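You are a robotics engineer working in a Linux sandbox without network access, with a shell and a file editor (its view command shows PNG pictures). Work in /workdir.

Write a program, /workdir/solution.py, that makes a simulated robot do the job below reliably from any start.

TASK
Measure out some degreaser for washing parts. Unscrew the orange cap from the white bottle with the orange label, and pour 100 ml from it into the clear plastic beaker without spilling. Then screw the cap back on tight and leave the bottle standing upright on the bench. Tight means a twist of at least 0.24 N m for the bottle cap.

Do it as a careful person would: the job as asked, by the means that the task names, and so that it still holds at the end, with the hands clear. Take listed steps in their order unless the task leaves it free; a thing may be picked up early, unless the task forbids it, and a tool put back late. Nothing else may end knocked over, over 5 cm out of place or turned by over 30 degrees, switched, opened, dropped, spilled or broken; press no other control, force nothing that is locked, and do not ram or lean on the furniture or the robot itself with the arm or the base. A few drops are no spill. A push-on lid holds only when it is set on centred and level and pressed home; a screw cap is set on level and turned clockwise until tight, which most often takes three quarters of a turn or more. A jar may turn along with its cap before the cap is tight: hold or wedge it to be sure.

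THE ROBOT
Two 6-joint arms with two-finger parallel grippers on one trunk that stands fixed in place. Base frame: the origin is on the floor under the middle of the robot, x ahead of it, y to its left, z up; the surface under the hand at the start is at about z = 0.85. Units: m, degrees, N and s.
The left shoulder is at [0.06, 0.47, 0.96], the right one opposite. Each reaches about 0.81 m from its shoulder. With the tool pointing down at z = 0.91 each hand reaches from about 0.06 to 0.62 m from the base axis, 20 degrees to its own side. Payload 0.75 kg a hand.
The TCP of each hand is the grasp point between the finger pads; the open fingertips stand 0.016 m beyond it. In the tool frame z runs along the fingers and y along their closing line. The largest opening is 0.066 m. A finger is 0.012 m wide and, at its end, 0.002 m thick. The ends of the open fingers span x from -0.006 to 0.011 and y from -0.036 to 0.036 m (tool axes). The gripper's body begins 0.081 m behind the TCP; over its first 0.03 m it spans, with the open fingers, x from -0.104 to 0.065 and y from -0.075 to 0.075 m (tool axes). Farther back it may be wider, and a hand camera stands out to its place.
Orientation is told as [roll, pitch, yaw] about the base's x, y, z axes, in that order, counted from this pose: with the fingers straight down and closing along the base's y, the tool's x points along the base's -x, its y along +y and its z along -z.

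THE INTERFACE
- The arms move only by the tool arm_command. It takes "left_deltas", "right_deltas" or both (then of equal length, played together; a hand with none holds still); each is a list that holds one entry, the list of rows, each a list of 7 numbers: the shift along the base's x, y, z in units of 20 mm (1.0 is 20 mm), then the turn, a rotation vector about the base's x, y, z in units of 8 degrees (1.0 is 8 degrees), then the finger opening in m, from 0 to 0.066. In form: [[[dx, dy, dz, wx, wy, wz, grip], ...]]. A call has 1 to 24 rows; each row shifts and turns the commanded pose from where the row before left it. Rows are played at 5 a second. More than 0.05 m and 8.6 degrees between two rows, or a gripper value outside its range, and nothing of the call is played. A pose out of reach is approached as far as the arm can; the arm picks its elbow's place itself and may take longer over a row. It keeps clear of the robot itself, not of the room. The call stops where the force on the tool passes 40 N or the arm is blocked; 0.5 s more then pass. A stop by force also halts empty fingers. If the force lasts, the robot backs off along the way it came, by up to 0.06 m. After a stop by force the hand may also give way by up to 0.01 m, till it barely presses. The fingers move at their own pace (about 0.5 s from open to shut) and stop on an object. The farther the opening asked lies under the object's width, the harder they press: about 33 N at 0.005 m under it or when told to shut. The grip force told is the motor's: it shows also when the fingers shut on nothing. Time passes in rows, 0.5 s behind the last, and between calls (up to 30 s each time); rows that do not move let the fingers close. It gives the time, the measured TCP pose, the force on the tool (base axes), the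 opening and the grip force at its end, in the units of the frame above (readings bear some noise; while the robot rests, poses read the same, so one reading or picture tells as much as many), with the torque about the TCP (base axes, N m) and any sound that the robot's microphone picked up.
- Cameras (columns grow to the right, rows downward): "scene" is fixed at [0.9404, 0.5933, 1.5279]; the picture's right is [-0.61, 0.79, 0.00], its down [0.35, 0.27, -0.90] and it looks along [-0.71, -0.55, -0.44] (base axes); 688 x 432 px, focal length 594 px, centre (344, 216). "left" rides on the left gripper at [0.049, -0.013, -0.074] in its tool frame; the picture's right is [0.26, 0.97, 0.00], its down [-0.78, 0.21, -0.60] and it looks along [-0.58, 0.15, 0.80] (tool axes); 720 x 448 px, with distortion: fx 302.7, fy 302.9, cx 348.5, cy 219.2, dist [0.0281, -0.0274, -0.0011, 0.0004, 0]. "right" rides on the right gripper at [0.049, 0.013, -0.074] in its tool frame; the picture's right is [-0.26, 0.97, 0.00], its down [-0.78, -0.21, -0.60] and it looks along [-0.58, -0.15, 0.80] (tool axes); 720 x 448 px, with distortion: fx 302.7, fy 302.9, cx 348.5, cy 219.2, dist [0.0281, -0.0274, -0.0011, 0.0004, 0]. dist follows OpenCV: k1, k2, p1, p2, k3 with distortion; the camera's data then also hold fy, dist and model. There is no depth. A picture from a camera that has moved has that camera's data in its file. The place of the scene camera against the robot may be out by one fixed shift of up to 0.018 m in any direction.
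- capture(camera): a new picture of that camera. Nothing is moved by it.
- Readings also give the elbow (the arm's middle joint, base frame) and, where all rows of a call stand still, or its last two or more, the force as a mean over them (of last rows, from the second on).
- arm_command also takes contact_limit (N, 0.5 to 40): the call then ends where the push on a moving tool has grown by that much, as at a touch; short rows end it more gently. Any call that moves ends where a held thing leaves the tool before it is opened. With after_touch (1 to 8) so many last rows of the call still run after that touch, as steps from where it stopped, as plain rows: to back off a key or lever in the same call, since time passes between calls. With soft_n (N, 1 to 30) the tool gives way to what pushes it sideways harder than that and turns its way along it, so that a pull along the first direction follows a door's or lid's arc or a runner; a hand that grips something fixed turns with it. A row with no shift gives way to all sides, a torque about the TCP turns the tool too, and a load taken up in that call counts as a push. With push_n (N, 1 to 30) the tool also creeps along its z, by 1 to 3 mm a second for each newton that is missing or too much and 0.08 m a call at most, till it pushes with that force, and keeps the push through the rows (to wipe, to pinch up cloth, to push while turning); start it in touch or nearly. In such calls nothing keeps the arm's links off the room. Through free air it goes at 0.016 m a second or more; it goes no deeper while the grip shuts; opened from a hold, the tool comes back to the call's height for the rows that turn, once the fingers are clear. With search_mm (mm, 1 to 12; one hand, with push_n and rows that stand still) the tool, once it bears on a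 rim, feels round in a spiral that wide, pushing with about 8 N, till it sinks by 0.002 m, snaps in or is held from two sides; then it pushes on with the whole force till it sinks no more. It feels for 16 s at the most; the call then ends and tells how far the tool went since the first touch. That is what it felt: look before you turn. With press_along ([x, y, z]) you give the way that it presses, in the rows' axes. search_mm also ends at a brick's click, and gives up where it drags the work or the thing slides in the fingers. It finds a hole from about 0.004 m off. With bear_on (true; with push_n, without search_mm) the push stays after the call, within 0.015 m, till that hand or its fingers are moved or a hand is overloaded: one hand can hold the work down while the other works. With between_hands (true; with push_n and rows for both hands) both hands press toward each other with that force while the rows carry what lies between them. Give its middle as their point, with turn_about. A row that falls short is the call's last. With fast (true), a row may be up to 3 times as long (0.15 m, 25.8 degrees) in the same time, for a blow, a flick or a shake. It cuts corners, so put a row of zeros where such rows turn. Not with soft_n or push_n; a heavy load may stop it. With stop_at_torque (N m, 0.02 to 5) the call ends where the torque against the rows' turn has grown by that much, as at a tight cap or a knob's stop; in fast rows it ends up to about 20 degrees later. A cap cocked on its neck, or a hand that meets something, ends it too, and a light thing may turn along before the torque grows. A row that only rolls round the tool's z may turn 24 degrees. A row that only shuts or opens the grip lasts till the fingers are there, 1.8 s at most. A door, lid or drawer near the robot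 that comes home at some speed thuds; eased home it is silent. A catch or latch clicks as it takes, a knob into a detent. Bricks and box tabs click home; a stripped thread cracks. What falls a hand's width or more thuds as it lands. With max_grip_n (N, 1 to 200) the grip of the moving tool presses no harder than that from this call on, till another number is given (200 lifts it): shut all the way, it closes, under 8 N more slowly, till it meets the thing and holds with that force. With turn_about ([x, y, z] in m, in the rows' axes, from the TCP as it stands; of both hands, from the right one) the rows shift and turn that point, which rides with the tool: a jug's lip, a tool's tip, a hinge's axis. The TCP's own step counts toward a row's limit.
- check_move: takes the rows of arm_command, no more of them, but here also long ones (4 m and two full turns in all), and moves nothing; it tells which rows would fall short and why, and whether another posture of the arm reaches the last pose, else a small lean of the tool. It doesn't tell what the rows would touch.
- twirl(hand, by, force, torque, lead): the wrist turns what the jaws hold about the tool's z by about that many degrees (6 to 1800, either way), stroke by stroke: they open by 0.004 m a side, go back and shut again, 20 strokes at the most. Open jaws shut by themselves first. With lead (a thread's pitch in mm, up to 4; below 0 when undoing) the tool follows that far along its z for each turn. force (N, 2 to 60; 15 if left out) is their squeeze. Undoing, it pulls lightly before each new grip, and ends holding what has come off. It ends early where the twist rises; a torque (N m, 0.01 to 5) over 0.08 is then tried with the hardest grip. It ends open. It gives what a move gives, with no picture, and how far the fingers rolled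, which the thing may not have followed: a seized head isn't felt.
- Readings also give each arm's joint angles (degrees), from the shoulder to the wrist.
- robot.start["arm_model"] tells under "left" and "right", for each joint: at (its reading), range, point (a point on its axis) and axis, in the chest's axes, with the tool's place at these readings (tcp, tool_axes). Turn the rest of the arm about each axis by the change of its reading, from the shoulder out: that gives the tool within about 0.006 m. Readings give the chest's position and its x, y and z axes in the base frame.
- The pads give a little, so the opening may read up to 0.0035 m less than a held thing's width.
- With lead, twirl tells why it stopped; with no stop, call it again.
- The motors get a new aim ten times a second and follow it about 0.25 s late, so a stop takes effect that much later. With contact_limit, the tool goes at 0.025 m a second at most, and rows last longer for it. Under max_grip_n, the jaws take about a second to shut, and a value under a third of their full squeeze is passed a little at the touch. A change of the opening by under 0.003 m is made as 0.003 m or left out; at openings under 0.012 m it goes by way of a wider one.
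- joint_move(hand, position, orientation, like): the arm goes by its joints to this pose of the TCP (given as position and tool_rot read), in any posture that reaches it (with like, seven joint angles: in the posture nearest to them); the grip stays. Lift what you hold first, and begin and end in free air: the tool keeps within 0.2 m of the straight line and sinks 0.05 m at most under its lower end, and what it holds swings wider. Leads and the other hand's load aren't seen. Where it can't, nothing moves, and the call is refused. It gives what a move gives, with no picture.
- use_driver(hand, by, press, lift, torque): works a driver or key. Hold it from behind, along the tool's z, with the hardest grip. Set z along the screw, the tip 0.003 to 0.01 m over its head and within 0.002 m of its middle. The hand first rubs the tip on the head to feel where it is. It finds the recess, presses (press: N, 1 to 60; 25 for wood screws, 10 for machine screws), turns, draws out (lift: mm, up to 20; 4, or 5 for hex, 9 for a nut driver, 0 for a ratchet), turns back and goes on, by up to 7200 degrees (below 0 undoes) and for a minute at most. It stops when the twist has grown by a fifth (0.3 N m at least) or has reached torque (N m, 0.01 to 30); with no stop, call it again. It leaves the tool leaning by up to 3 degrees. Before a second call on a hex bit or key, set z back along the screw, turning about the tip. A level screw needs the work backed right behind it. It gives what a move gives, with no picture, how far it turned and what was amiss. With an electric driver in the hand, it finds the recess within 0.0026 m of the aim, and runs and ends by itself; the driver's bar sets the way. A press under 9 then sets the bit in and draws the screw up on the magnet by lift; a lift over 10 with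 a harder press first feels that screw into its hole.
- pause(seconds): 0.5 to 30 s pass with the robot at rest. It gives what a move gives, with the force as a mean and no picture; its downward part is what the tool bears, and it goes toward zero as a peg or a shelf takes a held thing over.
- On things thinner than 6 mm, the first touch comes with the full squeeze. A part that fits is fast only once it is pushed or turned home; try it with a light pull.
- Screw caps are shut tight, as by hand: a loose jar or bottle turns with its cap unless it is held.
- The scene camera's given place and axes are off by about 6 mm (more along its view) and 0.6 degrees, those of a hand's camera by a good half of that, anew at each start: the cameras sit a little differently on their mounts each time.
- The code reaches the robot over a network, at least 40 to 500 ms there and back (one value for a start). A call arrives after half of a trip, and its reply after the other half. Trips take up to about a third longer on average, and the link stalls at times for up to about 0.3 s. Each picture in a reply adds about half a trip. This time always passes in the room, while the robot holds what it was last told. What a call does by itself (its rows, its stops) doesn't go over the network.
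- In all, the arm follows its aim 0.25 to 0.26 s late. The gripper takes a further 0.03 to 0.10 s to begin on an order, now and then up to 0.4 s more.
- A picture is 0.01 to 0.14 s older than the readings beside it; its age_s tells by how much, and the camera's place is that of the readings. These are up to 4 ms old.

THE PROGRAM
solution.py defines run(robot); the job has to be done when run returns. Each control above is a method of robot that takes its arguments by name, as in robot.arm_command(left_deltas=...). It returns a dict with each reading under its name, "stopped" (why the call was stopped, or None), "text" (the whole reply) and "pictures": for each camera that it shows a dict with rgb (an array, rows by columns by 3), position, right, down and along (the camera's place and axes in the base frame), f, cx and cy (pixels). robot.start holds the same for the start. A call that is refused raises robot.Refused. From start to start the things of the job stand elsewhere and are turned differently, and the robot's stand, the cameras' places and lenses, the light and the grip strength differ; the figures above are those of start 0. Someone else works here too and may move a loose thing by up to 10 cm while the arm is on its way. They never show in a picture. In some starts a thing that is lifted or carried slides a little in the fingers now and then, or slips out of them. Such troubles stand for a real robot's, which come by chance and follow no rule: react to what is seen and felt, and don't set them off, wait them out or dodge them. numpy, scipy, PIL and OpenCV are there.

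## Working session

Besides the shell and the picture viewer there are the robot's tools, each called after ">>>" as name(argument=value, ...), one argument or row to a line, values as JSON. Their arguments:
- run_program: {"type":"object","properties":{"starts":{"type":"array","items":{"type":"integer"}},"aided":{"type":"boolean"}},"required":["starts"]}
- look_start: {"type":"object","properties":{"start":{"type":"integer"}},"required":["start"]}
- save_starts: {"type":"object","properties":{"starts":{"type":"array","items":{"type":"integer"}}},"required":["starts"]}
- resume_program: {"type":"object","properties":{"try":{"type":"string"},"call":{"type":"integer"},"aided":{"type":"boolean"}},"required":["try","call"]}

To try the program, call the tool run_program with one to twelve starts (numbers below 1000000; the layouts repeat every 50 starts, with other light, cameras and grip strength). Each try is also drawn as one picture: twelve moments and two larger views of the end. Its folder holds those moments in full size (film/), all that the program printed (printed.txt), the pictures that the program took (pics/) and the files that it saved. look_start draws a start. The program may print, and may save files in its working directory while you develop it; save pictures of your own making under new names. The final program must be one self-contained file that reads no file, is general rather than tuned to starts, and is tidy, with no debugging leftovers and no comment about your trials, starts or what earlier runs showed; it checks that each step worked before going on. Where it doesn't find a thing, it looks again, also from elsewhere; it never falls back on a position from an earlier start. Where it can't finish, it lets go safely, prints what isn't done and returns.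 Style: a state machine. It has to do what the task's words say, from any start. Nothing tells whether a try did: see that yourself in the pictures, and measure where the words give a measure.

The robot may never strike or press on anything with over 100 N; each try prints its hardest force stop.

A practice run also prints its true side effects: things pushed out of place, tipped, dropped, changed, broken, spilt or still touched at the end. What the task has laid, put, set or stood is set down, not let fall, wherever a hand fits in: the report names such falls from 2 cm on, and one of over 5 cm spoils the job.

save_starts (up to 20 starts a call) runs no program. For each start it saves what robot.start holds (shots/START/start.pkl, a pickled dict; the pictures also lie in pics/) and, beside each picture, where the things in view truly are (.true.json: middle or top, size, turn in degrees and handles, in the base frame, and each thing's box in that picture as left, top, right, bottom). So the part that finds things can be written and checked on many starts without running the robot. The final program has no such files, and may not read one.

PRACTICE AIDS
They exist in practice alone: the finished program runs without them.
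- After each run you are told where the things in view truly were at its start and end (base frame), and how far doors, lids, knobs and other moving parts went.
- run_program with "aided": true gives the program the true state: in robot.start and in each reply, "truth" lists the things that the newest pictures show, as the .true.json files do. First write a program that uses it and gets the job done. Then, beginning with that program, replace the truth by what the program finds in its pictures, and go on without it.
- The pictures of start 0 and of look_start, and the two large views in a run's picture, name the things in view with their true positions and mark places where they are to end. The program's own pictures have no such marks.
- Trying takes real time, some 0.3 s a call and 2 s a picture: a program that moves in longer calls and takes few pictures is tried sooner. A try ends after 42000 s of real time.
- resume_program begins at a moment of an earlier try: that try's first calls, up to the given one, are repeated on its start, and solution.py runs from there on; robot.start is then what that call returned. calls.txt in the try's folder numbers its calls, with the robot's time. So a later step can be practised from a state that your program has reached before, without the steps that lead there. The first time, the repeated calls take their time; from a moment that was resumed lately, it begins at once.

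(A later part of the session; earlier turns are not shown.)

View /workdir/runs/044_start29/film.png

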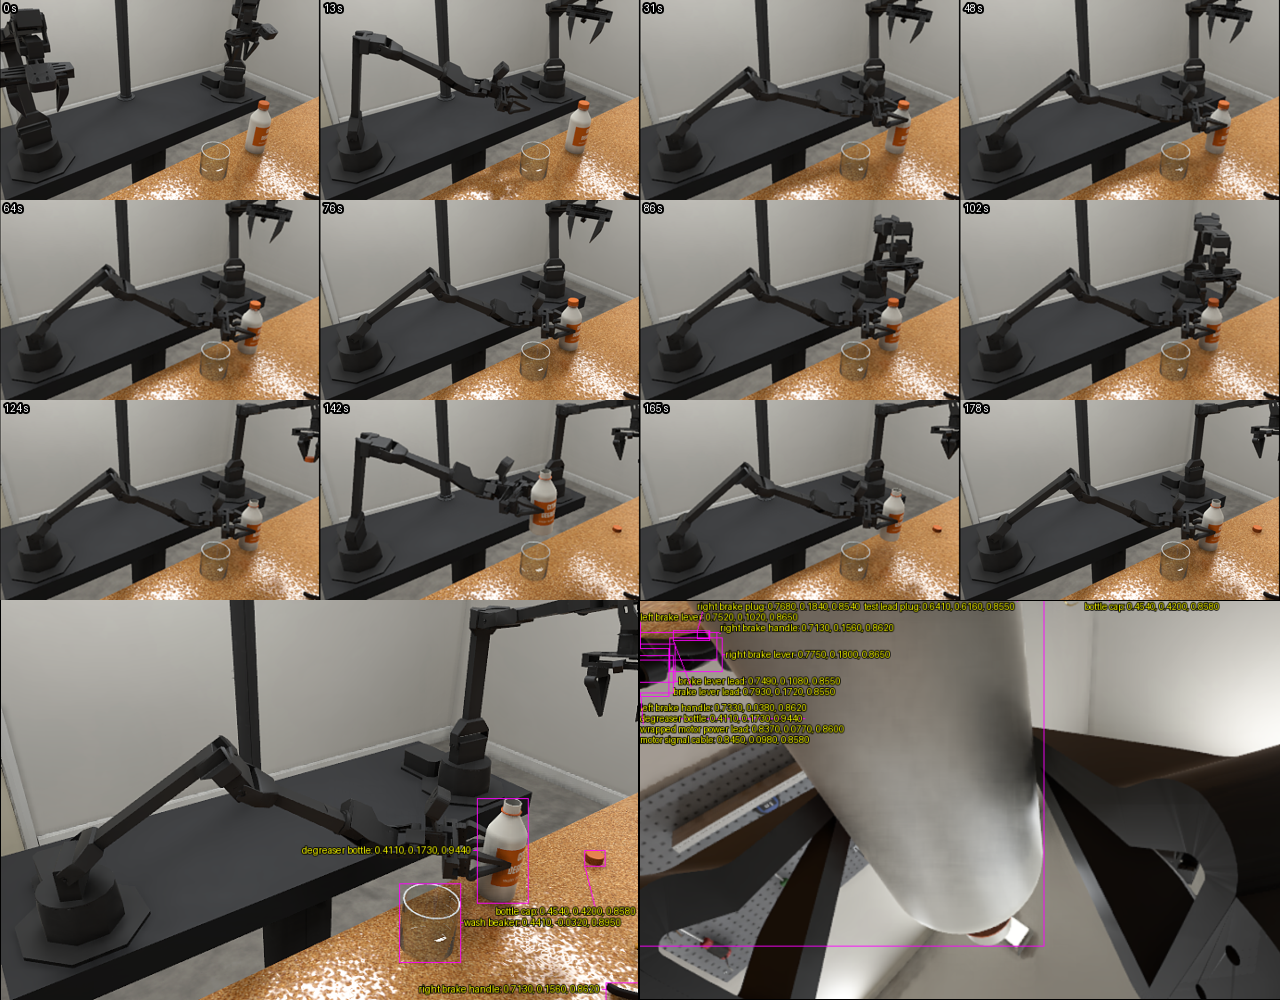

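```bash
cd /workdir && wc -l src/* && cat src/a_head.py && cat src/g_job.py
```

```text
  114 src/a_head.py
  257 src/b_view.py
  213 src/c_find.py
   28 src/d_level.py
  217 src/e_arms.py
  149 src/f_plan.py
  765 src/g_job.py
 1743 total
"""Pour 100 ml of degreaser from the capped bottle into the beaker, then close the bottle.

The right hand holds and tips the bottle. The left hand works the cap, and its camera
watches the level. The arms' readings are some degrees off, so every fine move is made
from what the camera of a hand sees. Lengths are in m, angles in degrees, volumes in ml.
"""
import math
from collections import Counter
from contextlib import suppress
from functools import cache, cached_property, partial

import cv2
import numpy as np
from scipy.ndimage import gaussian_filter1d
from scipy.optimize import least_squares
from scipy.spatial.transform import Rotation

UP = np.array([0.0, 0.0, 1.0])
BENCH, BENCH_FACE = 0.85, 0.03
DOSE = 100.0

# The things are solids of revolution: (height over the foot, radius).
BODY = ((0.0, 0.0308), (0.004, 0.0338), (0.126, 0.0338), (0.132, 0.0328), (0.163, 0.0156))
RING = ((0.1707, 0.0166), (0.1727, 0.0166))
NECK = ((0.1727, 0.014), (0.188, 0.014))
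CAP = ((0.175, 0.017), (0.190, 0.017), (0.191, 0.016))
BODY_RADIUS, MOUTH, BORE, CAP_MIDDLE, CAP_TOP = 0.034, 0.188, 0.0128, 0.183, 0.191
BEAKER = ((0.004, 0.043), (0.090, 0.0435))
BEAKER_TOP = ((0.082, 0.046), (0.090, 0.046))
RIM, RIM_RADIUS = 0.089, 0.042


class Setback(Exception):
    """A step did not work."""


# ---------------------------------------------------------------- geometry

def norm(v):
    return float(np.linalg.norm(v))


def unit(v):
    return np.asarray(v, float) / norm(v)


def turn(vector):
    """Rotation matrix of a rotation vector."""
    return Rotation.from_rotvec(np.asarray(vector, float), degrees=True).as_matrix()


def turn_of(matrix):
    return Rotation.from_matrix(matrix).as_rotvec(degrees=True)


def swing(a, b):
    """The least rotation that takes direction a to direction b."""
    axis = np.cross(a, b)
    return turn(axis / max(norm(axis), 1e-9) * angle(a, b))


def angle(a, b):
    return math.degrees(math.atan2(norm(np.cross(a, b)), float(np.dot(a, b))))


def heading(degrees):
    return np.array([math.cos(math.radians(degrees)), math.sin(math.radians(degrees)), 0.0])


def bearing(v):
    return math.degrees(math.atan2(v[1], v[0]))


def circle(height, radius, count=48):
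    a = np.linspace(0, 2 * np.pi, count, endpoint=False)
    return np.c_[radius * np.cos(a), radius * np.sin(a), np.full(count, height)]


def finger(side, width):
    """The corners of a finger in the tool's frame."""
    sections = ((0.016, 0.006, 0.003), (-0.030, 0.016, 0.024), (-0.062, 0.024, 0.045))
    return np.array([(x, side * (width / 2 + y), z) for z, half, thick in sections for x in (-half, half) for y in (0, thick)])


class Pose:
    """A place p and axes R. For a thing, p is the middle of its foot and z its axis."""

    def __init__(self, p, R=None):
        self.p = np.array(p, float)
        self.R = np.eye(3) if R is None else np.array(R, float)

    def __matmul__(self, other):
        return Pose(self.place(other.p), self.R @ other.R)

    @property
    def axis(self):
        return self.R[:, 2]

    @property
    def inverse(self):
        return Pose(-self.R.T @ self.p, self.R.T)

    def place(self, local):
        return np.asarray(local, float) @ self.R.T + self.p

    def at(self, height):
        return self.p + height * self.axis

    def shifted(self, by):
        return Pose(self.p + by, self.R)

    def turned(self, rotation, about=None):
        about = self.p if about is None else about
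        return Pose(about + rotation @ (self.p - about), rotation @ self.R)


# ---------------------------------------------------------------- the job

WRIST_END, CAP_GRIP = 165, 0.002
BODY_WIDTHS, BOTTLE_WIDTHS, CAP_WIDTHS = (0.056, 0.0655), (0.022, 0.0655), (0.026, 0.037)
SAFE_TILT, LAST_TILT, PULSE, STOP_LAG = 58.0, 106.0, 5.0, 1.8
HOOK_TILT, HOOK_SHIFT = 8.0, 0.0045
TIGHT, FIRM = 0.29, 0.36
WATCH_RAY = (-0.25, 0.05, 1.0)
WATCHES = (((0.26, 0.34, 1.26), (0.45, 0.03, 0.93)), ((0.30, 0.20, 1.28), (0.45, -0.20, 0.90)),
           ((0.28, 0.40, 1.30), (0.45, 0.18, 0.93)), ((0.38, 0.28, 1.22), (0.42, -0.08, 0.90)))
MOST_VISITS = {"survey": 6, "fetch": 2, "straddle": 8, "regrip": 6, "bring": 24, "unscrew": 6, "seat": 5, "tighten": 7, "let_go": 3}
MOST_POURS = 5


class Job:
    """The state machine. Each state is a method that checks its own work and returns the next state.

    Each arm reads the same spot differently. Places are kept as the right arm reads them.
    """

    def __init__(self, robot):
        self.rig = Rig(robot)
        self.left, self.right = self.rig.left, self.rig.right
        self.visits = Counter()
        self.bench = BENCH            # its height as the scene camera sees it
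        self.bottle = None            # the bottle where it stands, or last stood
        self.beaker_at = None         # the middle of the beaker's rim
        self.edge = None              # the x of the bench's front edge
        self.to_room = np.zeros(3)    # from the right arm's places to the scene camera's
        self.to_left = None           # from the right arm's places to the left arm's
        self.azimuth = None           # from where the right hand holds the standing bottle
        self.held = None              # the bottle in the right tool's frame
        self.aloft = self.stood = False  # whether it is off the bench, and whether it has been brought to a stand
        self.cap = None               # the cap in the left tool's frame, told as the bottle that it would close
        self.mouth = None             # the bottle as the left camera last saw it
        self.beaker = None            # the beaker as the left camera last saw it
        self.rim = None               # where the rim has proved to be while pouring
        self.way = None               # from where the right hand pours
        self.tilt = self.reached = 0.0  # the bottle's tilt now, and when it last poured
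        self.dry, self.wet = 0.0, False   # the tint of the beaker's wall before anything went in
        self.volume, self.flow = 0.0, 0.0
        self.turned, self.idle = 0.0, 0.0  # how far the cap is screwed on, and the twist while it turned freely
        self.opened = self.dosed = self.tight = self.standing = False

    def run(self):
        state = self.survey
        while state:
            name = state.__name__
            self.visits[name] += 1
            if self.visits[name] > MOST_VISITS.get(name, 12):
                self.give_up()
                break
            try:
                state = state()
            except Setback as setback:
                print(f"{name}: {setback}")
                state = self.take_stock
        self.report()

    @property
    def to_pour(self):
        """After too many failed pours the bottle is at least closed again."""
        return not self.dosed and self.visits["carry"] < MOST_POURS

    # ------------------------------------------------------------ looking

    def watch(self, number=0):
        """Takes the left hand up and out of the way, to where it overlooks the bench."""
        eye, point = WATCHES[number]
        goal = gazing(np.array(eye), point, WATCH_RAY, (-1, 0, 0))
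        if norm(goal.p - self.left.pose.p) > 0.03:
            self.left.swing_to(goal)

    def park(self):
        """Takes the left hand to its side, first up and back from what it is close to."""
        left, way = self.left, PARK.p - self.left.pose.p
        if norm(way) > 0.04:
            with suppress(Setback):
                left.go(left.pose.shifted(0.2 * way + np.clip(1.09 - left.pose.p[2], 0, 0.06) * UP), 0.02, 0.02, 2)
            left.swing_to(PARK)

    def views(self):
        """Pictures to search in, from ever more places."""
        yield self.rig.scene()
        for number in range(len(WATCHES)):
            self.watch(number)
            yield self.left.look()
            if number % 2:
                yield self.rig.scene()

    def find_both(self, view, near=None):
        """The capped bottle and the beaker, or None for each. The scene camera tells distance best by the bench's height."""
        bottle, beaker = None if self.opened or self.aloft else find_bottle(view), find_beaker(view, near)
        if view.on_hand:
            return bottle, beaker
        if bottle and beaker:
            self.bench = (bottle.p[2] + beaker.p[2]) / 2
        return bottle and grounded(view, bottle, CAP_MIDDLE, self.bench), beaker and grounded(view, beaker, RIM, self.bench)

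    def survey(self):
        self.watch()
        bottle = beaker = gap = None
        for view in self.views():
            seen, seen_beaker = self.find_both(view)
            bottle, beaker, gap = bottle or seen, beaker or seen_beaker, gap or seen and edge_gap(view, seen)
            if bottle and beaker and gap:
                self.bottle = Pose([*(bottle.at(CAP_MIDDLE) - self.to_room)[:2], BENCH])
                self.beaker_at, self.edge, self.stood = beaker.at(RIM) - self.to_room, self.bottle.p[0] - gap, False
                self.watch()
                return self.approach
        missing = "the bottle" if bottle is None else "the beaker" if beaker is None else "the bench's edge"
        raise Setback(f"{missing} is not to be seen")

    def look_round(self):
        """Looks where the beaker and the bench's edge are, measured from the bottle. What is hidden is taken to have stayed."""
        measured = False
        for look in (self.rig.scene, self.left.look):
            view = look()
            bottle, beaker = self.find_both(view, self.beaker_at + self.to_room)
            shift = self.to_room
            if bottle and norm((bottle.at(CAP_MIDDLE) - self.bottle.at(CAP_MIDDLE))[:2]) < 0.07:
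                shift, gap = (bottle.at(CAP_MIDDLE) - self.bottle.at(CAP_MIDDLE)) * [1, 1, 0], edge_gap(view, bottle)
                if gap and not measured and abs(self.bottle.p[0] - gap - self.edge) < 0.05:
                    self.edge, measured = self.bottle.p[0] - gap, True
            if not view.on_hand:
                self.beaker_at, self.to_room = self.beaker_at + self.to_room - shift, shift
            if beaker:
                self.beaker_at = beaker.at(RIM) - shift
                if measured or self.opened or self.aloft:
                    return

    # ------------------------------------------------------------ taking the bottle

    def hover(self, azimuth, height, back, within):
        """Brings the right hand to a place by the bottle and looks. Returns how far the top was from where it was thought."""
        cap = self.bottle.at(CAP_MIDDLE)
        goal = side_grip(cap, azimuth, cap[2] - BENCH - CAP_MIDDLE + height, back)
        self.right.go(goal.turned(swing(UP, self.bottle.axis)), 0.02 if back else 0.01, within, 6)
        seen = (track_open_bottle if self.opened else track_bottle)(self.right.look(), self.bottle)
        if seen is None:
            raise Setback("the right hand does not see the bottle")
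        self.bottle = seen if back < 0.1 else Pose(seen.at(CAP_MIDDLE) - CAP_MIDDLE * UP)
        return norm(seen.at(CAP_MIDDLE) - cap)

    def approach(self):
        """Looks at the bottle from well before it and chooses the way to it."""
        if self.right.read("joint angles")[5] > 0:
            self.right.swing_to(Pose([0.42, -0.27, 1.11], pointing(28, 0)))
        straight = bearing(self.bottle.p - SHOULDER["right"]) - 8
        self.right.go(side_grip(self.bottle.p, straight, 0.245, 0.2), 0.04, 0.02)
        self.hover(straight, 0.18, 0.2, 0.008)
        if not self.choose_way():
            return self.fetch
        return self.straddle if self.hover(self.azimuth, 0.175, 0.08, 0.004) < 0.025 else self.approach

    def choose_way(self):
        self.look_round()
        way = berth(self.bottle.p, self.beaker_at)
        if way:
            self.azimuth = way[1]
        return way is not None

    def fetch(self):
        """Where the right hand has no way to the bottle, the left one carries it by its cap to a better place."""
        left, seen = self.left, Pose([*(self.bottle.p + self.to_room)[:2], BENCH])
        shift = (stand_for(self.bottle.p, self.beaker_at, self.edge, self.to_room)[0] - self.bottle.p) * [1, 1, 0]
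        axes = cap_grip(seen.p, seen.p + shift)
        left.swing_to(before_cap(seen, axes))
        for back in (0.04, 0.02, 0.0, 0.0):
            seen = self.sight_cap(seen)
            left.go(Pose(seen.at(CAP_TOP - 0.004) - back * axes[:, 2], axes), 0.008, 0.002)
        left.grip(0.0)
        if not left.holds(CAP_WIDTHS):
            raise Setback("the left hand missed the cap")
        left.rise(0.018)
        left.go(left.pose.shifted(shift), 0.012, 0.008)
        left.land()
        self.free_left()
        left.go(left.pose.shifted(-0.06 * axes[:, 2]), 0.015, 0.02, 1)
        return self.survey

    def straddle(self):
        """The bottle is as wide as the open fingers, so they go round its neck and slide down over the shoulder."""
        if not self.opened and not self.choose_way():
            return self.approach
        miss = self.hover(self.azimuth, 0.175, 0.08, 0.004)
        if miss > 0.012:
            return self.straddle if miss < 0.03 or self.opened else self.approach
        self.hover(self.azimuth, 0.170, 0.0, 0.003)
        for _ in range(3):
            if self.hover(self.azimuth, 0.150, 0.0, 0.0015) < 0.002:
                break
        return self.grasp

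    def grasp(self):
        right = self.right
        start, neck = right.pose, self.bottle.at(0.150)
        for drop in (0.023, 0.150 - GRIP_HEIGHT):
            right.go(Pose(neck - drop * UP, start.R), 0.005, 0.003, 3)
        return self.shut_right()

    def regrip(self):
        """The bottle has slid down in the fingers. Now that it stands they open and follow it; the bench bears their rubbing."""
        goal = self.right.pose.shifted((GRIP_HEIGHT + 0.003 - self.held.p[0]) * UP)
        print("the bottle has slid in the fingers")
        self.right.grip(OPEN)
        self.right.go(goal, 0.005, 0.003, 3)
        return self.shut_right()

    def shut_right(self):
        self.right.grip(0.0)
        if not self.right.holds(BODY_WIDTHS):
            raise Setback("the right hand missed the bottle")
        self.note_standing()
        return self.bring

    def note_standing(self):
        """Takes the bottle to stand on the bench between the right fingers."""
        pose, floor = self.right.pose, self.bottle.p[2]
        self.aloft, self.held = False, grip_at(pose.p[2] - floor)
        self.bottle = Pose([*(pose @ self.held).p[:2], floor], self.bottle.R)

    def check_hold(self):
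        """Whether the right fingers are still on the bottle's body. Up on its shoulder, their opening tells how high."""
        if not self.right.holds(BOTTLE_WIDTHS):
            raise Setback("the bottle is not in the right hand")
< truncated lines 352-560 >
...s mouth, if the picture shows it."""
        read, level = self.right.pose @ self.held, swing(UP, self.beaker.axis)
        guess = read.turned(level, self.rim).shifted(self.beaker.at(RIM) - self.rim)
        for slide in slides if view.shows(view.project(guess.at(MOUTH)), 15) else ():
            seen, (ring, white, *_) = refind(view, guess, open_bottle, MOUTH, slide)
            if ring > 0.7 and white > 0.5:
                self.rim = read.at(MOUTH) - level.T @ (seen.at(MOUTH) - self.beaker.at(RIM))
                return True
        return False

    def take_aim(self):
        """Tilts the bottle short of pouring and sets it over the beaker, as one picture shows both."""
        self.beaker = Pose([*(self.beaker_at + self.to_room)[:2], BENCH])
        self.left.swing_to(lookout(self.beaker.at(0.075), 0.37, 36))
        if self.sight_beaker(self.past_cap(), 0.045):
            return self.follow_beaker
        for tilt in (20, 40, SAFE_TILT):
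            self.tilt = tilt
            self.right.go(self.over_beaker(tilt, 0.025), 0.012, 0.008, 2)
        self.need_hold()
        sightings, still = 0, 0.015
        for elevation in (30, 37, 25, 33):
            view = self.past_cap()
            if self.sight_beaker(view, still):
                return self.follow_beaker
            if self.sight_spout(view, *((0.015, 0.04) if sightings else (0.06, 0.025))):
                self.right.go(self.over_beaker(self.tilt), 0.008, 0.004)
                sightings, still = sightings + 1, 0.015
                if sightings == 2:
                    break
            else:
                self.left.go(lookout(self.beaker.at(0.075), 0.35, elevation), 0.012, 0.006)
                still = 0.03
        if not sightings:
            raise Setback("the left hand does not see the bottle's mouth")
        self.left.go(lookout(self.beaker.at(0.035), 0.27, 33), 0.012, 0.006)
        view = self.past_cap()
        if self.sight_beaker(view, 0.03):
            raise Setback("the beaker was moved")
        if self.wet:
            return self.resume
        self.dry = wall_tint(view, self.beaker)
        return self.pour

    def follow_beaker(self):
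        print("the beaker was moved")
        self.set_upright()
        self.park()
        self.way = pour_way(self.rim, self.held, self.edge)
        self.haul(self.over_beaker(0, 0.035), 0.012)
        return self.take_aim

    def tip(self, tilt):
        """Rolls the bottle to some tilt and keeps its mouth over the beaker."""
        miss = self.over_beaker(tilt).p - self.right.pose.p
        spin, self.tilt = (self.tilt - tilt) * self.right.aim.axis, tilt
        if not self.right.nudge(miss * (norm(miss) > 0.005), spin, 0.01):
            raise Setback("the right arm was stopped while pouring")

    def rock(self, spins):
        """Tilts the bottle by the wrist alone, by so many degrees in each row."""
        if not self.right.follow([(np.zeros(3), -spin * self.right.aim.axis) for spin in spins]):
            raise Setback("the right arm was stopped while pouring")
        self.tilt += sum(spins)

    def gauge(self):
        """Reads the level, and keeps track of the beaker and the bottle's mouth."""
        view = self.past_cap(0)
        self.need_hold()
        if self.sight_beaker(view, 0.012):
            raise Setback("the beaker was moved")
        volume = volume_of(wall_tint(view, self.beaker) - self.dry)
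        self.wet = self.wet or volume > 0
        self.sight_spout(view, 0.012, 0.035)
        return volume

    def pour(self):
        """Tilts on while the level rises too slowly. The stream makes waves, so it is stopped well short of the dose."""
        marks, unread = [], 0
        now = tipped_at = self.rig.time
        while self.tilt < LAST_TILT:
            volume = self.gauge()
            tilt = self.reached = self.tilt
            cycle, now = self.rig.time - now, self.rig.time
            unread = unread + 1 if marks and not volume else 0
            self.flow = 8.0
            if volume:
                marks = [mark for mark in marks if mark[0] > now - 6.5] + [(now, volume)]
                if len(marks) > 2:
                    times, volumes = np.transpose(marks)
                    self.flow, volume = np.polyfit(times - now, volumes, 1)
            if unread > 1 or volume + (STOP_LAG + cycle) * np.clip(self.flow, 3.5, 10) > DOSE - 8:
                self.rock([-PULSE / 2] * 2)
                return self.top_up
            if not marks:
                tilt, tipped_at = tilt + max((88 - tilt) / 8, min(0.6 * cycle, 1.1)), now
            elif self.flow < 2.4 and now > tipped_at + 5:
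                tilt, tipped_at = tilt + 1, now
            self.tip(tilt)
        raise Setback("the bottle gives no more")

    def resume(self):
        """Goes on with a pour that was broken off, from a little short of its tilt."""
        goal, self.flow = self.reached - PULSE - 1.5, 0.0
        while self.tilt < goal:
            self.tip(min(self.tilt + 4, goal))
            self.gauge()
        return self.top_up

    def top_up(self):
        """Reads the calm level and adds what is missing in pulses. 'gain' is what a pulse of full length is thought to give."""
        gain, share = 3.2 * np.clip(self.flow, 4, 10), 0.0
        for _ in range(14):
            self.rig.call("pause", seconds=2.0)
            volume = self.gauge()
            if volume < self.volume - 15:
                raise Setback("the level is not to be read")
            if share:
                gain = max(0.6 * (volume - self.volume) / share, 0.5 * gain)
            self.volume, missing = volume, DOSE - volume
            if missing < 2:
                self.dosed = True
                return self.put_back
            if missing > 40:
                self.tip(self.tilt + PULSE)
                return self.pour
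            self.tip(self.tilt + np.clip((missing - gain) / 18, 0.3 * (gain < missing), 1))
            rows = int(np.clip(16 * missing / gain - 2, 0, 14))
            share, self.reached = (rows + 2) / 16, self.tilt + PULSE
            self.rock([PULSE / 5] * 5 + [0] * rows + [-PULSE / 5] * 5)
        raise Setback("the level does not reach the dose")

    def set_upright(self):
        for tilt in (75, 66, SAFE_TILT, 40, 20, 0):
            if tilt < self.tilt:
                self.right.go(self.over_beaker(tilt, min(0.001 * (85 - tilt), 0.03)), 0.012, 0.008, 2)
                self.tilt = tilt

    def put_back(self):
        self.set_upright()
        self.park()
        return self.bring

    # ------------------------------------------------------------ putting the cap on

    def over_mouth(self, lift):
        """The left tool's pose with the cap in line with the bottle and so far over its seat."""
        cap = self.left.pose @ self.cap
        tool = self.left.pose.turned(swing(cap.axis, self.mouth.axis), cap.at(CAP_MIDDLE))
        return tool.shifted(self.mouth.at(CAP_MIDDLE + lift) - cap.at(CAP_MIDDLE))

    def cap_gap(self):
        """How high the cap in the left hand is over its seat."""
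        return float((self.left.pose @ self.cap).at(CAP_MIDDLE)[2] - self.mouth.at(CAP_MIDDLE)[2])

    def offer(self):
        """Brings the cap over the mouth, with the wrist wound back."""
        left, self.mouth = self.left, Pose(self.bottle.p + self.to_left)
        azimuth = bearing(self.mouth.p - SHOULDER["left"])
        left.swing_to(Pose(self.mouth.at(CAP_TOP + 0.075) - 0.015 * heading(azimuth), pointing(azimuth, 82, -WRIST_END + 15)))
        left.roll(left.wrist - WRIST_END)
        self.sight_mouth(0.03)
        left.go(self.over_mouth(0.045), 0.012, 0.004)
        self.sight_mouth(0.008)
        self.to_left = self.mouth.at(CAP_TOP) - CAP_TOP * UP - self.bottle.p
        return self.seat

    def hook(self, low):
        """Lowers the cap aslant, with its skirt beyond one side of the neck, draws it back against the neck and levels it."""
        left = self.left
        goal = self.over_mouth(0.022)
        goal = goal.turned(turn(HOOK_TILT * np.cross(UP, low)), (goal @ self.cap).at(CAP[0][0])).shifted(HOOK_SHIFT * low)
        left.go(goal, 0.008, 0.002)
        left.steer(goal.p - left.pose.p)
        left.nudge((0.007 - self.cap_gap()) * UP, pace=0.003)
        left.rub(-0.010 * low, 0.003)
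        goal = self.over_mouth(self.cap_gap() - 0.008)
        left.nudge(goal.p - left.pose.p, turn_of(goal.R @ left.pose.R.T), 0.003)

    def seat(self):
        """Gets the cap down over the neck. Where it stays on the rim, the next try is from another side."""
        left = self.left
        for attempt in range(3):
            left.go(self.over_mouth(0.028), 0.008, 0.002)
            self.sight_mouth(0.005)
            self.hook(heading(bearing(left.pose.p - SHOULDER["left"]) + 90 + 120 * attempt))
            self.past_cap()
            if self.cap_gap() < 0.0075:
                self.opened, self.turned = False, 0.0
                askew = norm(self.cap.at(CAP_MIDDLE)[:2]) > 0.003 or angle(self.cap.axis, -UP) > 4
                return self.retake if askew else self.tighten
            left.rise(0.012)
        raise Setback("the cap does not go onto the neck")

    def retake(self):
        self.take_cap(WRIST_END)
        self.left.nudge((self.left.pose.p[2] - 0.002 - self.left.aim.p[2]) * UP, pace=0.005)
        return self.tighten

    def tighten(self):
        """Screws the cap down till the twist rises, then on in small steps till it is firm or the wrist is at its end."""
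        left, start, free = self.left, self.left.wrist, True
        if not self.turned:
            left.roll(40, 0.0004)
            self.idle = float(np.clip(left.twist, 0.03, 0.08))
            free = left.roll(160, 0.0015, 14, stop_at_torque=0.2)
        if free:
            left.roll(left.wrist + WRIST_END - 12, 0.0008, 2.5, stop_at_torque=0.12)
        twists, twist = [0.0], 0.0
        while left.wrist > -WRIST_END - 5 and twist < FIRM and len(twists) < 20:
            left.roll(1.5)
            twists.append(left.twist - self.idle)
            twist = np.mean(twists[-2:])
        self.turned += start - left.wrist
        if not left.holds(CAP_WIDTHS):
            raise Setback("the left hand slipped off the cap")
        if twist > (TIGHT if len(twists) == 20 else FIRM):
            if self.turned < 150 and self.visits["seat"] < 3:
                print("the cap has jammed on its thread")
                return self.unscrew
            self.tight = True
            return self.let_go
        if max(twists) < 0.1 and self.pull_cap():
            print("the cap has not taken its thread")
            return self.offer
        return self.retake

    # ------------------------------------------------------------ letting go

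    def free_left(self):
        """Opens the left hand and takes it up from the bottle."""
        left, self.cap = self.left, None
        left.grip(OPEN)
        if left.pose.p[2] < BENCH + CAP_TOP + 0.06:
            left.go(left.pose.shifted(0.06 * UP), 0.012, 0.01)

    def raise_right(self, height):
        """Opens the right hand and lets it slide up the bottle to some height over its foot."""
        self.right.grip(OPEN)
        self.right.rise(self.bottle.p[2] + height - self.right.pose.p[2])
        self.held = None

    def withdraw_right(self):
        right = self.right
        if norm((right.pose.p - self.bottle.p)[:2]) < 0.06:
            self.raise_right(0.163)
            right.go(right.pose.shifted(0.03 * UP - 0.1 * right.pose.axis), 0.015, 0.03, 1)

    def let_go(self):
        """The open right fingers still rub on the bottle, so the left hand holds it down while they slide off upward."""
        with suppress(Setback):
            self.raise_right(0.138)
        self.free_left()
        self.withdraw_right()
        seen = self.sight_cap(Pose(self.bottle.p + self.to_left))
        self.standing = angle(seen.axis, UP) < 15
        self.left.swing_to(PARK)
        return None

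    # ------------------------------------------------------------ setbacks

    def take_stock(self):
        """Stops any flow, sees what each hand still holds and goes on with what is left to do."""
        left, right = self.left, self.right
        if self.held and right.opening == 0 and not right.holds(BOTTLE_WIDTHS):
            print("the bottle has slipped from the right hand")
            self.bottle = Pose([*right.pose.p[:2], self.bottle.p[2]])
            self.held, self.aloft, self.stood, self.tilt = None, False, False, 0.0
        if self.tilt > 70:
            self.rock([-4] * 3)
        self.set_upright()
        if self.tight:
            return self.let_go
        if self.opened and not left.holds(CAP_WIDTHS):
            print("the cap has slipped from the left hand")
            return self.give_up
        if not self.opened:
            if self.held is None and left.holds(CAP_WIDTHS):
                left.land()
            self.free_left()
        if self.held:
            return self.put_back if right.opening == 0 else self.shut_right
        if self.bottle:
            self.withdraw_right()
        return self.straddle if self.opened else self.survey

    def lay_cap(self):
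        left, rest = self.left, np.array([self.edge + 0.1, 0.33, BENCH])
        azimuth = bearing(rest - SHOULDER["left"])
        left.go(left.pose.shifted(0.05 * UP), 0.012, 0.015)
        left.swing_to(Pose(rest + 0.2 * UP, pointing(azimuth, 88)))
        left.go(Pose(rest + 0.06 * UP, pointing(azimuth, 88)), 0.015, 0.008)
        left.land()

    def give_up(self):
        """Sets down what the hands hold and takes them away."""
        with suppress(Setback):
            if self.aloft:
                self.put_back()
        with suppress(Setback):
            if self.aloft:
                self.set_down()
        with suppress(Setback):
            if self.opened and self.left.holds(CAP_WIDTHS):
                self.lay_cap()
        with suppress(Setback):
            if self.held and not self.aloft:
                if self.opened or not self.left.holds(CAP_WIDTHS):
                    self.right.grip(OPEN)
                else:
                    self.raise_right(0.138)
        with suppress(Setback):
            self.free_left()
            self.park()
        with suppress(Setback):
            if self.bottle and not self.held:
                self.withdraw_right()

    def report(self):
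        checks = ((self.dosed, f"the dose is not poured (about {self.volume:.0f} ml are in the beaker)"),
                  (self.volume < 1.1 * DOSE, f"too much was poured (about {self.volume:.0f} ml)"),
                  (self.tight, "the cap is not screwed back on tight"),
                  (self.standing, "the bottle was not seen standing free"))
        faults = [text for good, text in checks if not good]
        print("Not done: " + "; ".join(faults) if faults else f"Done: about {self.volume:.0f} ml poured, cap tight, bottle standing")


def run(robot):
    Job(robot).run()
```

```bash
cd /workdir && sed -n 230,450p src/g_job.py
```

```text
            self.held = grip_at(np.interp(self.right.width, (0.030, BODY_WIDTHS[0]), (0.168, 0.140)))
        return self.right.holds(BODY_WIDTHS)

    def need_hold(self):
        if not self.check_hold():
            raise Setback("the bottle has slid down to its neck")

    # ------------------------------------------------------------ moving the bottle

    def clearance(self, tool):
        """How far the right hand and the bottle in it would be from the beaker."""
        return gap_to(self.beaker_at, tool.place(np.vstack([HAND_SHAPE, self.held.place(surface(BODY))])))

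    def lift(self):
        """Takes the bottle off the bench. Far out the shoulder is too weak for that, so the bottle is slid in first."""
        arm, height, self.aloft = self.right, self.right.pose.p[2], True
        for _ in range(7):
            inward = bearing(SHOULDER["right"] - arm.pose.p)
            ways = [0.016 * heading(inward + off) for off in (0, 25, -25, 50, -50)]
            ways = [way for way in ways if self.clearance(arm.pose.shifted(way)) > 0.01
                    and (way[0] > -0.003 or arm.pose.p[0] + way[0] > self.edge + LEAST_GAP)]
            while (strain(arm.pose) < 1 or not ways) and arm.aim.p[2] - arm.pose.p[2] < 0.06:
                if not arm.nudge(0.012 * UP, pace=0.006):
                    break
                if arm.pose.p[2] > height + 0.008:
                    return
            self.need_hold()
            if not ways:
                break
            arm.nudge((arm.pose.p[2] + 0.03 - arm.aim.p[2]) * UP)
            arm.nudge(ways[0], pace=0.004)
        raise Setback("the right arm does not lift the bottle")

    def haul(self, goal, pace):
        """Carries the bottle through free air. The stretched arm's friction may read as a push, so a stop is not final."""
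        for _ in range(3):
            with suppress(Setback):
                return self.right.go(goal, pace, 0.008, 3)
            self.check_hold()
            pace = 0.006
        self.right.go(goal, pace, 0.008, 3)

    def bring(self):
        """Stands the bottle where the left hand reaches its top from above."""
        self.look_round()
        to_left = self.to_room if self.to_left is None else self.to_left
        place, azimuth = stand_for(self.bottle.p, self.beaker_at, self.edge, to_left)
        inside = self.bottle.p[0] > self.edge + LEAST_GAP - 0.006
        if self.stood and inside and self.clearance(holding(self.bottle, self.azimuth, self.held)) > 0.003:
            place, azimuth = self.bottle.p, self.azimuth
        shift = (place - self.bottle.p) * [1, 1, 0]
        if norm(shift) > 0.005 and not self.aloft:
            self.lift()
        if self.aloft:
            self.bottle = self.bottle.turned(turn((azimuth - self.azimuth) * UP)).shifted(shift)
            self.azimuth = azimuth
            self.set_down()
            return self.regrip if self.held.p[0] > GRIP_HEIGHT + 0.02 else self.bring
        if not self.opened:
            return self.centre
        return self.carry if self.to_pour else self.offer

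    def set_down(self):
        """Carries the bottle to its stand, just over the bench or high where the beaker is in the way, and lands it."""
        self.check_hold()
        start, low = self.right.pose, holding(self.bottle.shifted(0.02 * UP), self.azimuth, self.held)
        if start.p[2] > low.p[2] + 0.04 or min(map(self.clearance, between(start, low, 8))) < 0.012:
            high = low.shifted((RIM + 0.02) * UP)
            self.haul(start.shifted(max(high.p[2] - start.p[2], 0) * UP), 0.01)
            self.haul(high, 0.015)
            self.haul(low.shifted(0.025 * UP), 0.008)
        else:
            self.haul(low, 0.015)
        self.right.land()
        self.check_hold()
        self.note_standing()
        self.stood = True

    # ------------------------------------------------------------ taking the cap off

    def in_line(self, bottle, height):
        """The left tool's pose on the bottle's axis at some height, rolled as it is now."""
        now = self.left.pose
        return Pose(bottle.at(height), swing(now.axis, -bottle.axis) @ now.R)

    def sight_cap(self, guess):
        seen = track_cap(self.left.look(), guess)
        if seen is None:
            raise Setback("the left hand does not see the cap")
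        self.mouth = seen
        return seen

    def centre(self):
        """Brings the open left hand over the cap."""
        place = np.r_[(self.bottle.p + (self.to_room if self.to_left is None else self.to_left))[:2], BENCH]
        azimuth = bearing(place - SHOULDER["left"])
        self.left.swing_to(Pose(place + (CAP_TOP + 0.075) * UP - 0.02 * heading(azimuth), pointing(azimuth, 82)))
        seen = self.sight_cap(Pose(place))
        known, self.to_left = self.to_left is not None, seen.at(CAP_TOP) - CAP_TOP * UP - self.bottle.p
        if not known and room("left", self.in_line(seen, CAP_TOP + 0.04)) < 12:
            self.stood = False
            return self.bring
        self.left.go(self.in_line(seen, CAP_TOP + 0.04), 0.015, 0.004)
        return self.unscrew if self.to_pour else self.retake

    def take_cap(self, wrist):
        """Shuts the left hand on the cap, along the bottle's axis and with the wrist at some angle."""
        left, self.cap = self.left, None
        if left.opening != OPEN:
            left.grip(OPEN)
        left.roll(left.wrist - wrist)
        seen = self.sight_cap(self.mouth)
        if left.pose.p[2] > seen.at(CAP_TOP + 0.025)[2]:
            left.go(self.in_line(seen, CAP_TOP + 0.022), 0.01, 0.002)
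            seen = self.sight_cap(seen)
        for _ in range(4):
            goal = self.in_line(seen, CAP_TOP + CAP_GRIP)
            if norm(goal.p - left.pose.p) < 0.0015 and angle(goal.axis, left.pose.axis) < 0.8:
                break
            left.go(goal, 0.006, 0.0008, 6)
            seen = self.sight_cap(seen)
        cap = left.pose.inverse @ seen
        left.grip(0.0)
        if not left.holds(CAP_WIDTHS):
            raise Setback("the left hand missed the cap")
        self.cap = cap

    def pull_cap(self):
        """Lifts the cap gently. Where it holds on to the bottle, the hand goes back down."""
        left = self.left
        start, bottle_height = left.pose, self.right.pose.p[2]
        for _ in range(8):
            left.nudge(-0.008 * start.axis, pace=0.004)
            if self.right.pose.p[2] > bottle_height + 0.004 or not left.holds(CAP_WIDTHS):
                break
            if left.pose.p[2] > start.p[2] + 0.02:
                self.opened, self.mouth = True, start @ self.cap
                self.sight_mouth(0.008)
                left.go(left.pose.shifted(0.04 * UP), 0.015, 0.015)
                return True
        if left.holds(CAP_WIDTHS):
            left.go(start, 0.005, 0.002)
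        return False

    def unscrew(self):
        """Turns the cap as far as the wrist goes. If it doesn't come off then, it gets another turn."""
        self.take_cap(-WRIST_END)
        self.left.roll(-2 * WRIST_END, -0.0025, 15)
        if not self.pull_cap():
            return self.unscrew
        return self.carry if self.to_pour else self.offer

    def past_cap(self, settle=0.5):
        """A picture of the left camera, with the cap in the fingers masked out. Notes where the cap has shifted."""
        view = self.left.look(settle)
        if not self.left.holds(CAP_WIDTHS):
            raise Setback("the cap is not in the left hand")
        fingers, view.hidden = view.hidden, np.zeros_like(view.hidden)
        cap, (sure,) = refind(view, view.tool @ self.cap, loose_cap, CAP_MIDDLE, 0.003, 1.0)
        if sure > 0.5:
            self.cap = self.cap.shifted(view.tool.inverse.place(cap.at(CAP_MIDDLE)) - self.cap.at(CAP_MIDDLE))
        if sure < 0.7:
            other, (surer,) = refind(view, view.tool @ self.cap, loose_cap, CAP_MIDDLE, 0.012, 20)
            if surer > max(sure + 0.05, 0.65):
                cap, self.cap = other, view.tool.inverse @ other
        view.hidden = fingers
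        view.hide(cap.place(surface(CAP)), 2)
        return view

    def sight_mouth(self, slide):
        view = self.past_cap()
        for reach in (slide, slide + 0.025):
            seen, (ring, white, *_) = refind(view, self.mouth, open_bottle, MOUTH, reach, 4)
            if ring > 0.5 and white > 0.4:
                self.mouth = seen
                return
        raise Setback("the left hand does not see the open bottle")

    # ------------------------------------------------------------ pouring

    def over_beaker(self, tilt, rise=0.0):
        return tipped(spout(self.rim, self.way, tilt) + rise * UP, self.way, tilt, self.held)

    def carry(self):
        """Takes the open bottle upright to a place over the beaker."""
        self.left.swing_to(PARK)
        self.look_round()
        self.rim = np.array([*self.beaker_at[:2], self.bottle.p[2] + RIM])
        self.way = pour_way(self.rim, self.held, self.edge)
        self.lift()
        start, goal = self.right.pose, self.over_beaker(0, 0.035)
        self.haul(Pose([*(start.p - 0.015 * unit(start.p - SHOULDER["right"]))[:2], goal.p[2]], start.R), 0.01)
        self.need_hold()
        self.haul(goal, 0.015)
        return self.take_aim

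    def sight_beaker(self, view, still):
        """Finds the beaker anew. If it is farther off than 'still' it has been moved, and the rim's place follows."""
        seen = track_beaker(view, self.beaker)
        if seen is None:
            raise Setback("the left hand does not see the beaker")
        shift, self.beaker = (seen.at(RIM) - self.beaker.at(RIM)) * [1, 1, 0], seen
        if norm(shift) > still:
            self.rim, self.beaker_at, self.dry = self.rim + shift, self.beaker_at + shift, 0.0
        return norm(shift) > still

    def sight_spout(self, view, *slides):
        """Measures the rim's place from the bottle's mouth, if the picture shows it."""
        read, level = self.right.pose @ self.held, swing(UP, self.beaker.axis)
        guess = read.turned(level, self.rim).shifted(self.beaker.at(RIM) - self.rim)
        for slide in slides if view.shows(view.project(guess.at(MOUTH)), 15) else ():
            seen, (ring, white, *_) = refind(view, guess, open_bottle, MOUTH, slide)
            if ring > 0.7 and white > 0.5:
                self.rim = read.at(MOUTH) - level.T @ (seen.at(MOUTH) - self.beaker.at(RIM))
                return True
        return False

    def take_aim(self):
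        """Tilts the bottle short of pouring and sets it over the beaker, as one picture shows both."""
        self.beaker = Pose([*(self.beaker_at + self.to_room)[:2], BENCH])
        self.left.swing_to(lookout(self.beaker.at(0.075), 0.37, 36))
```

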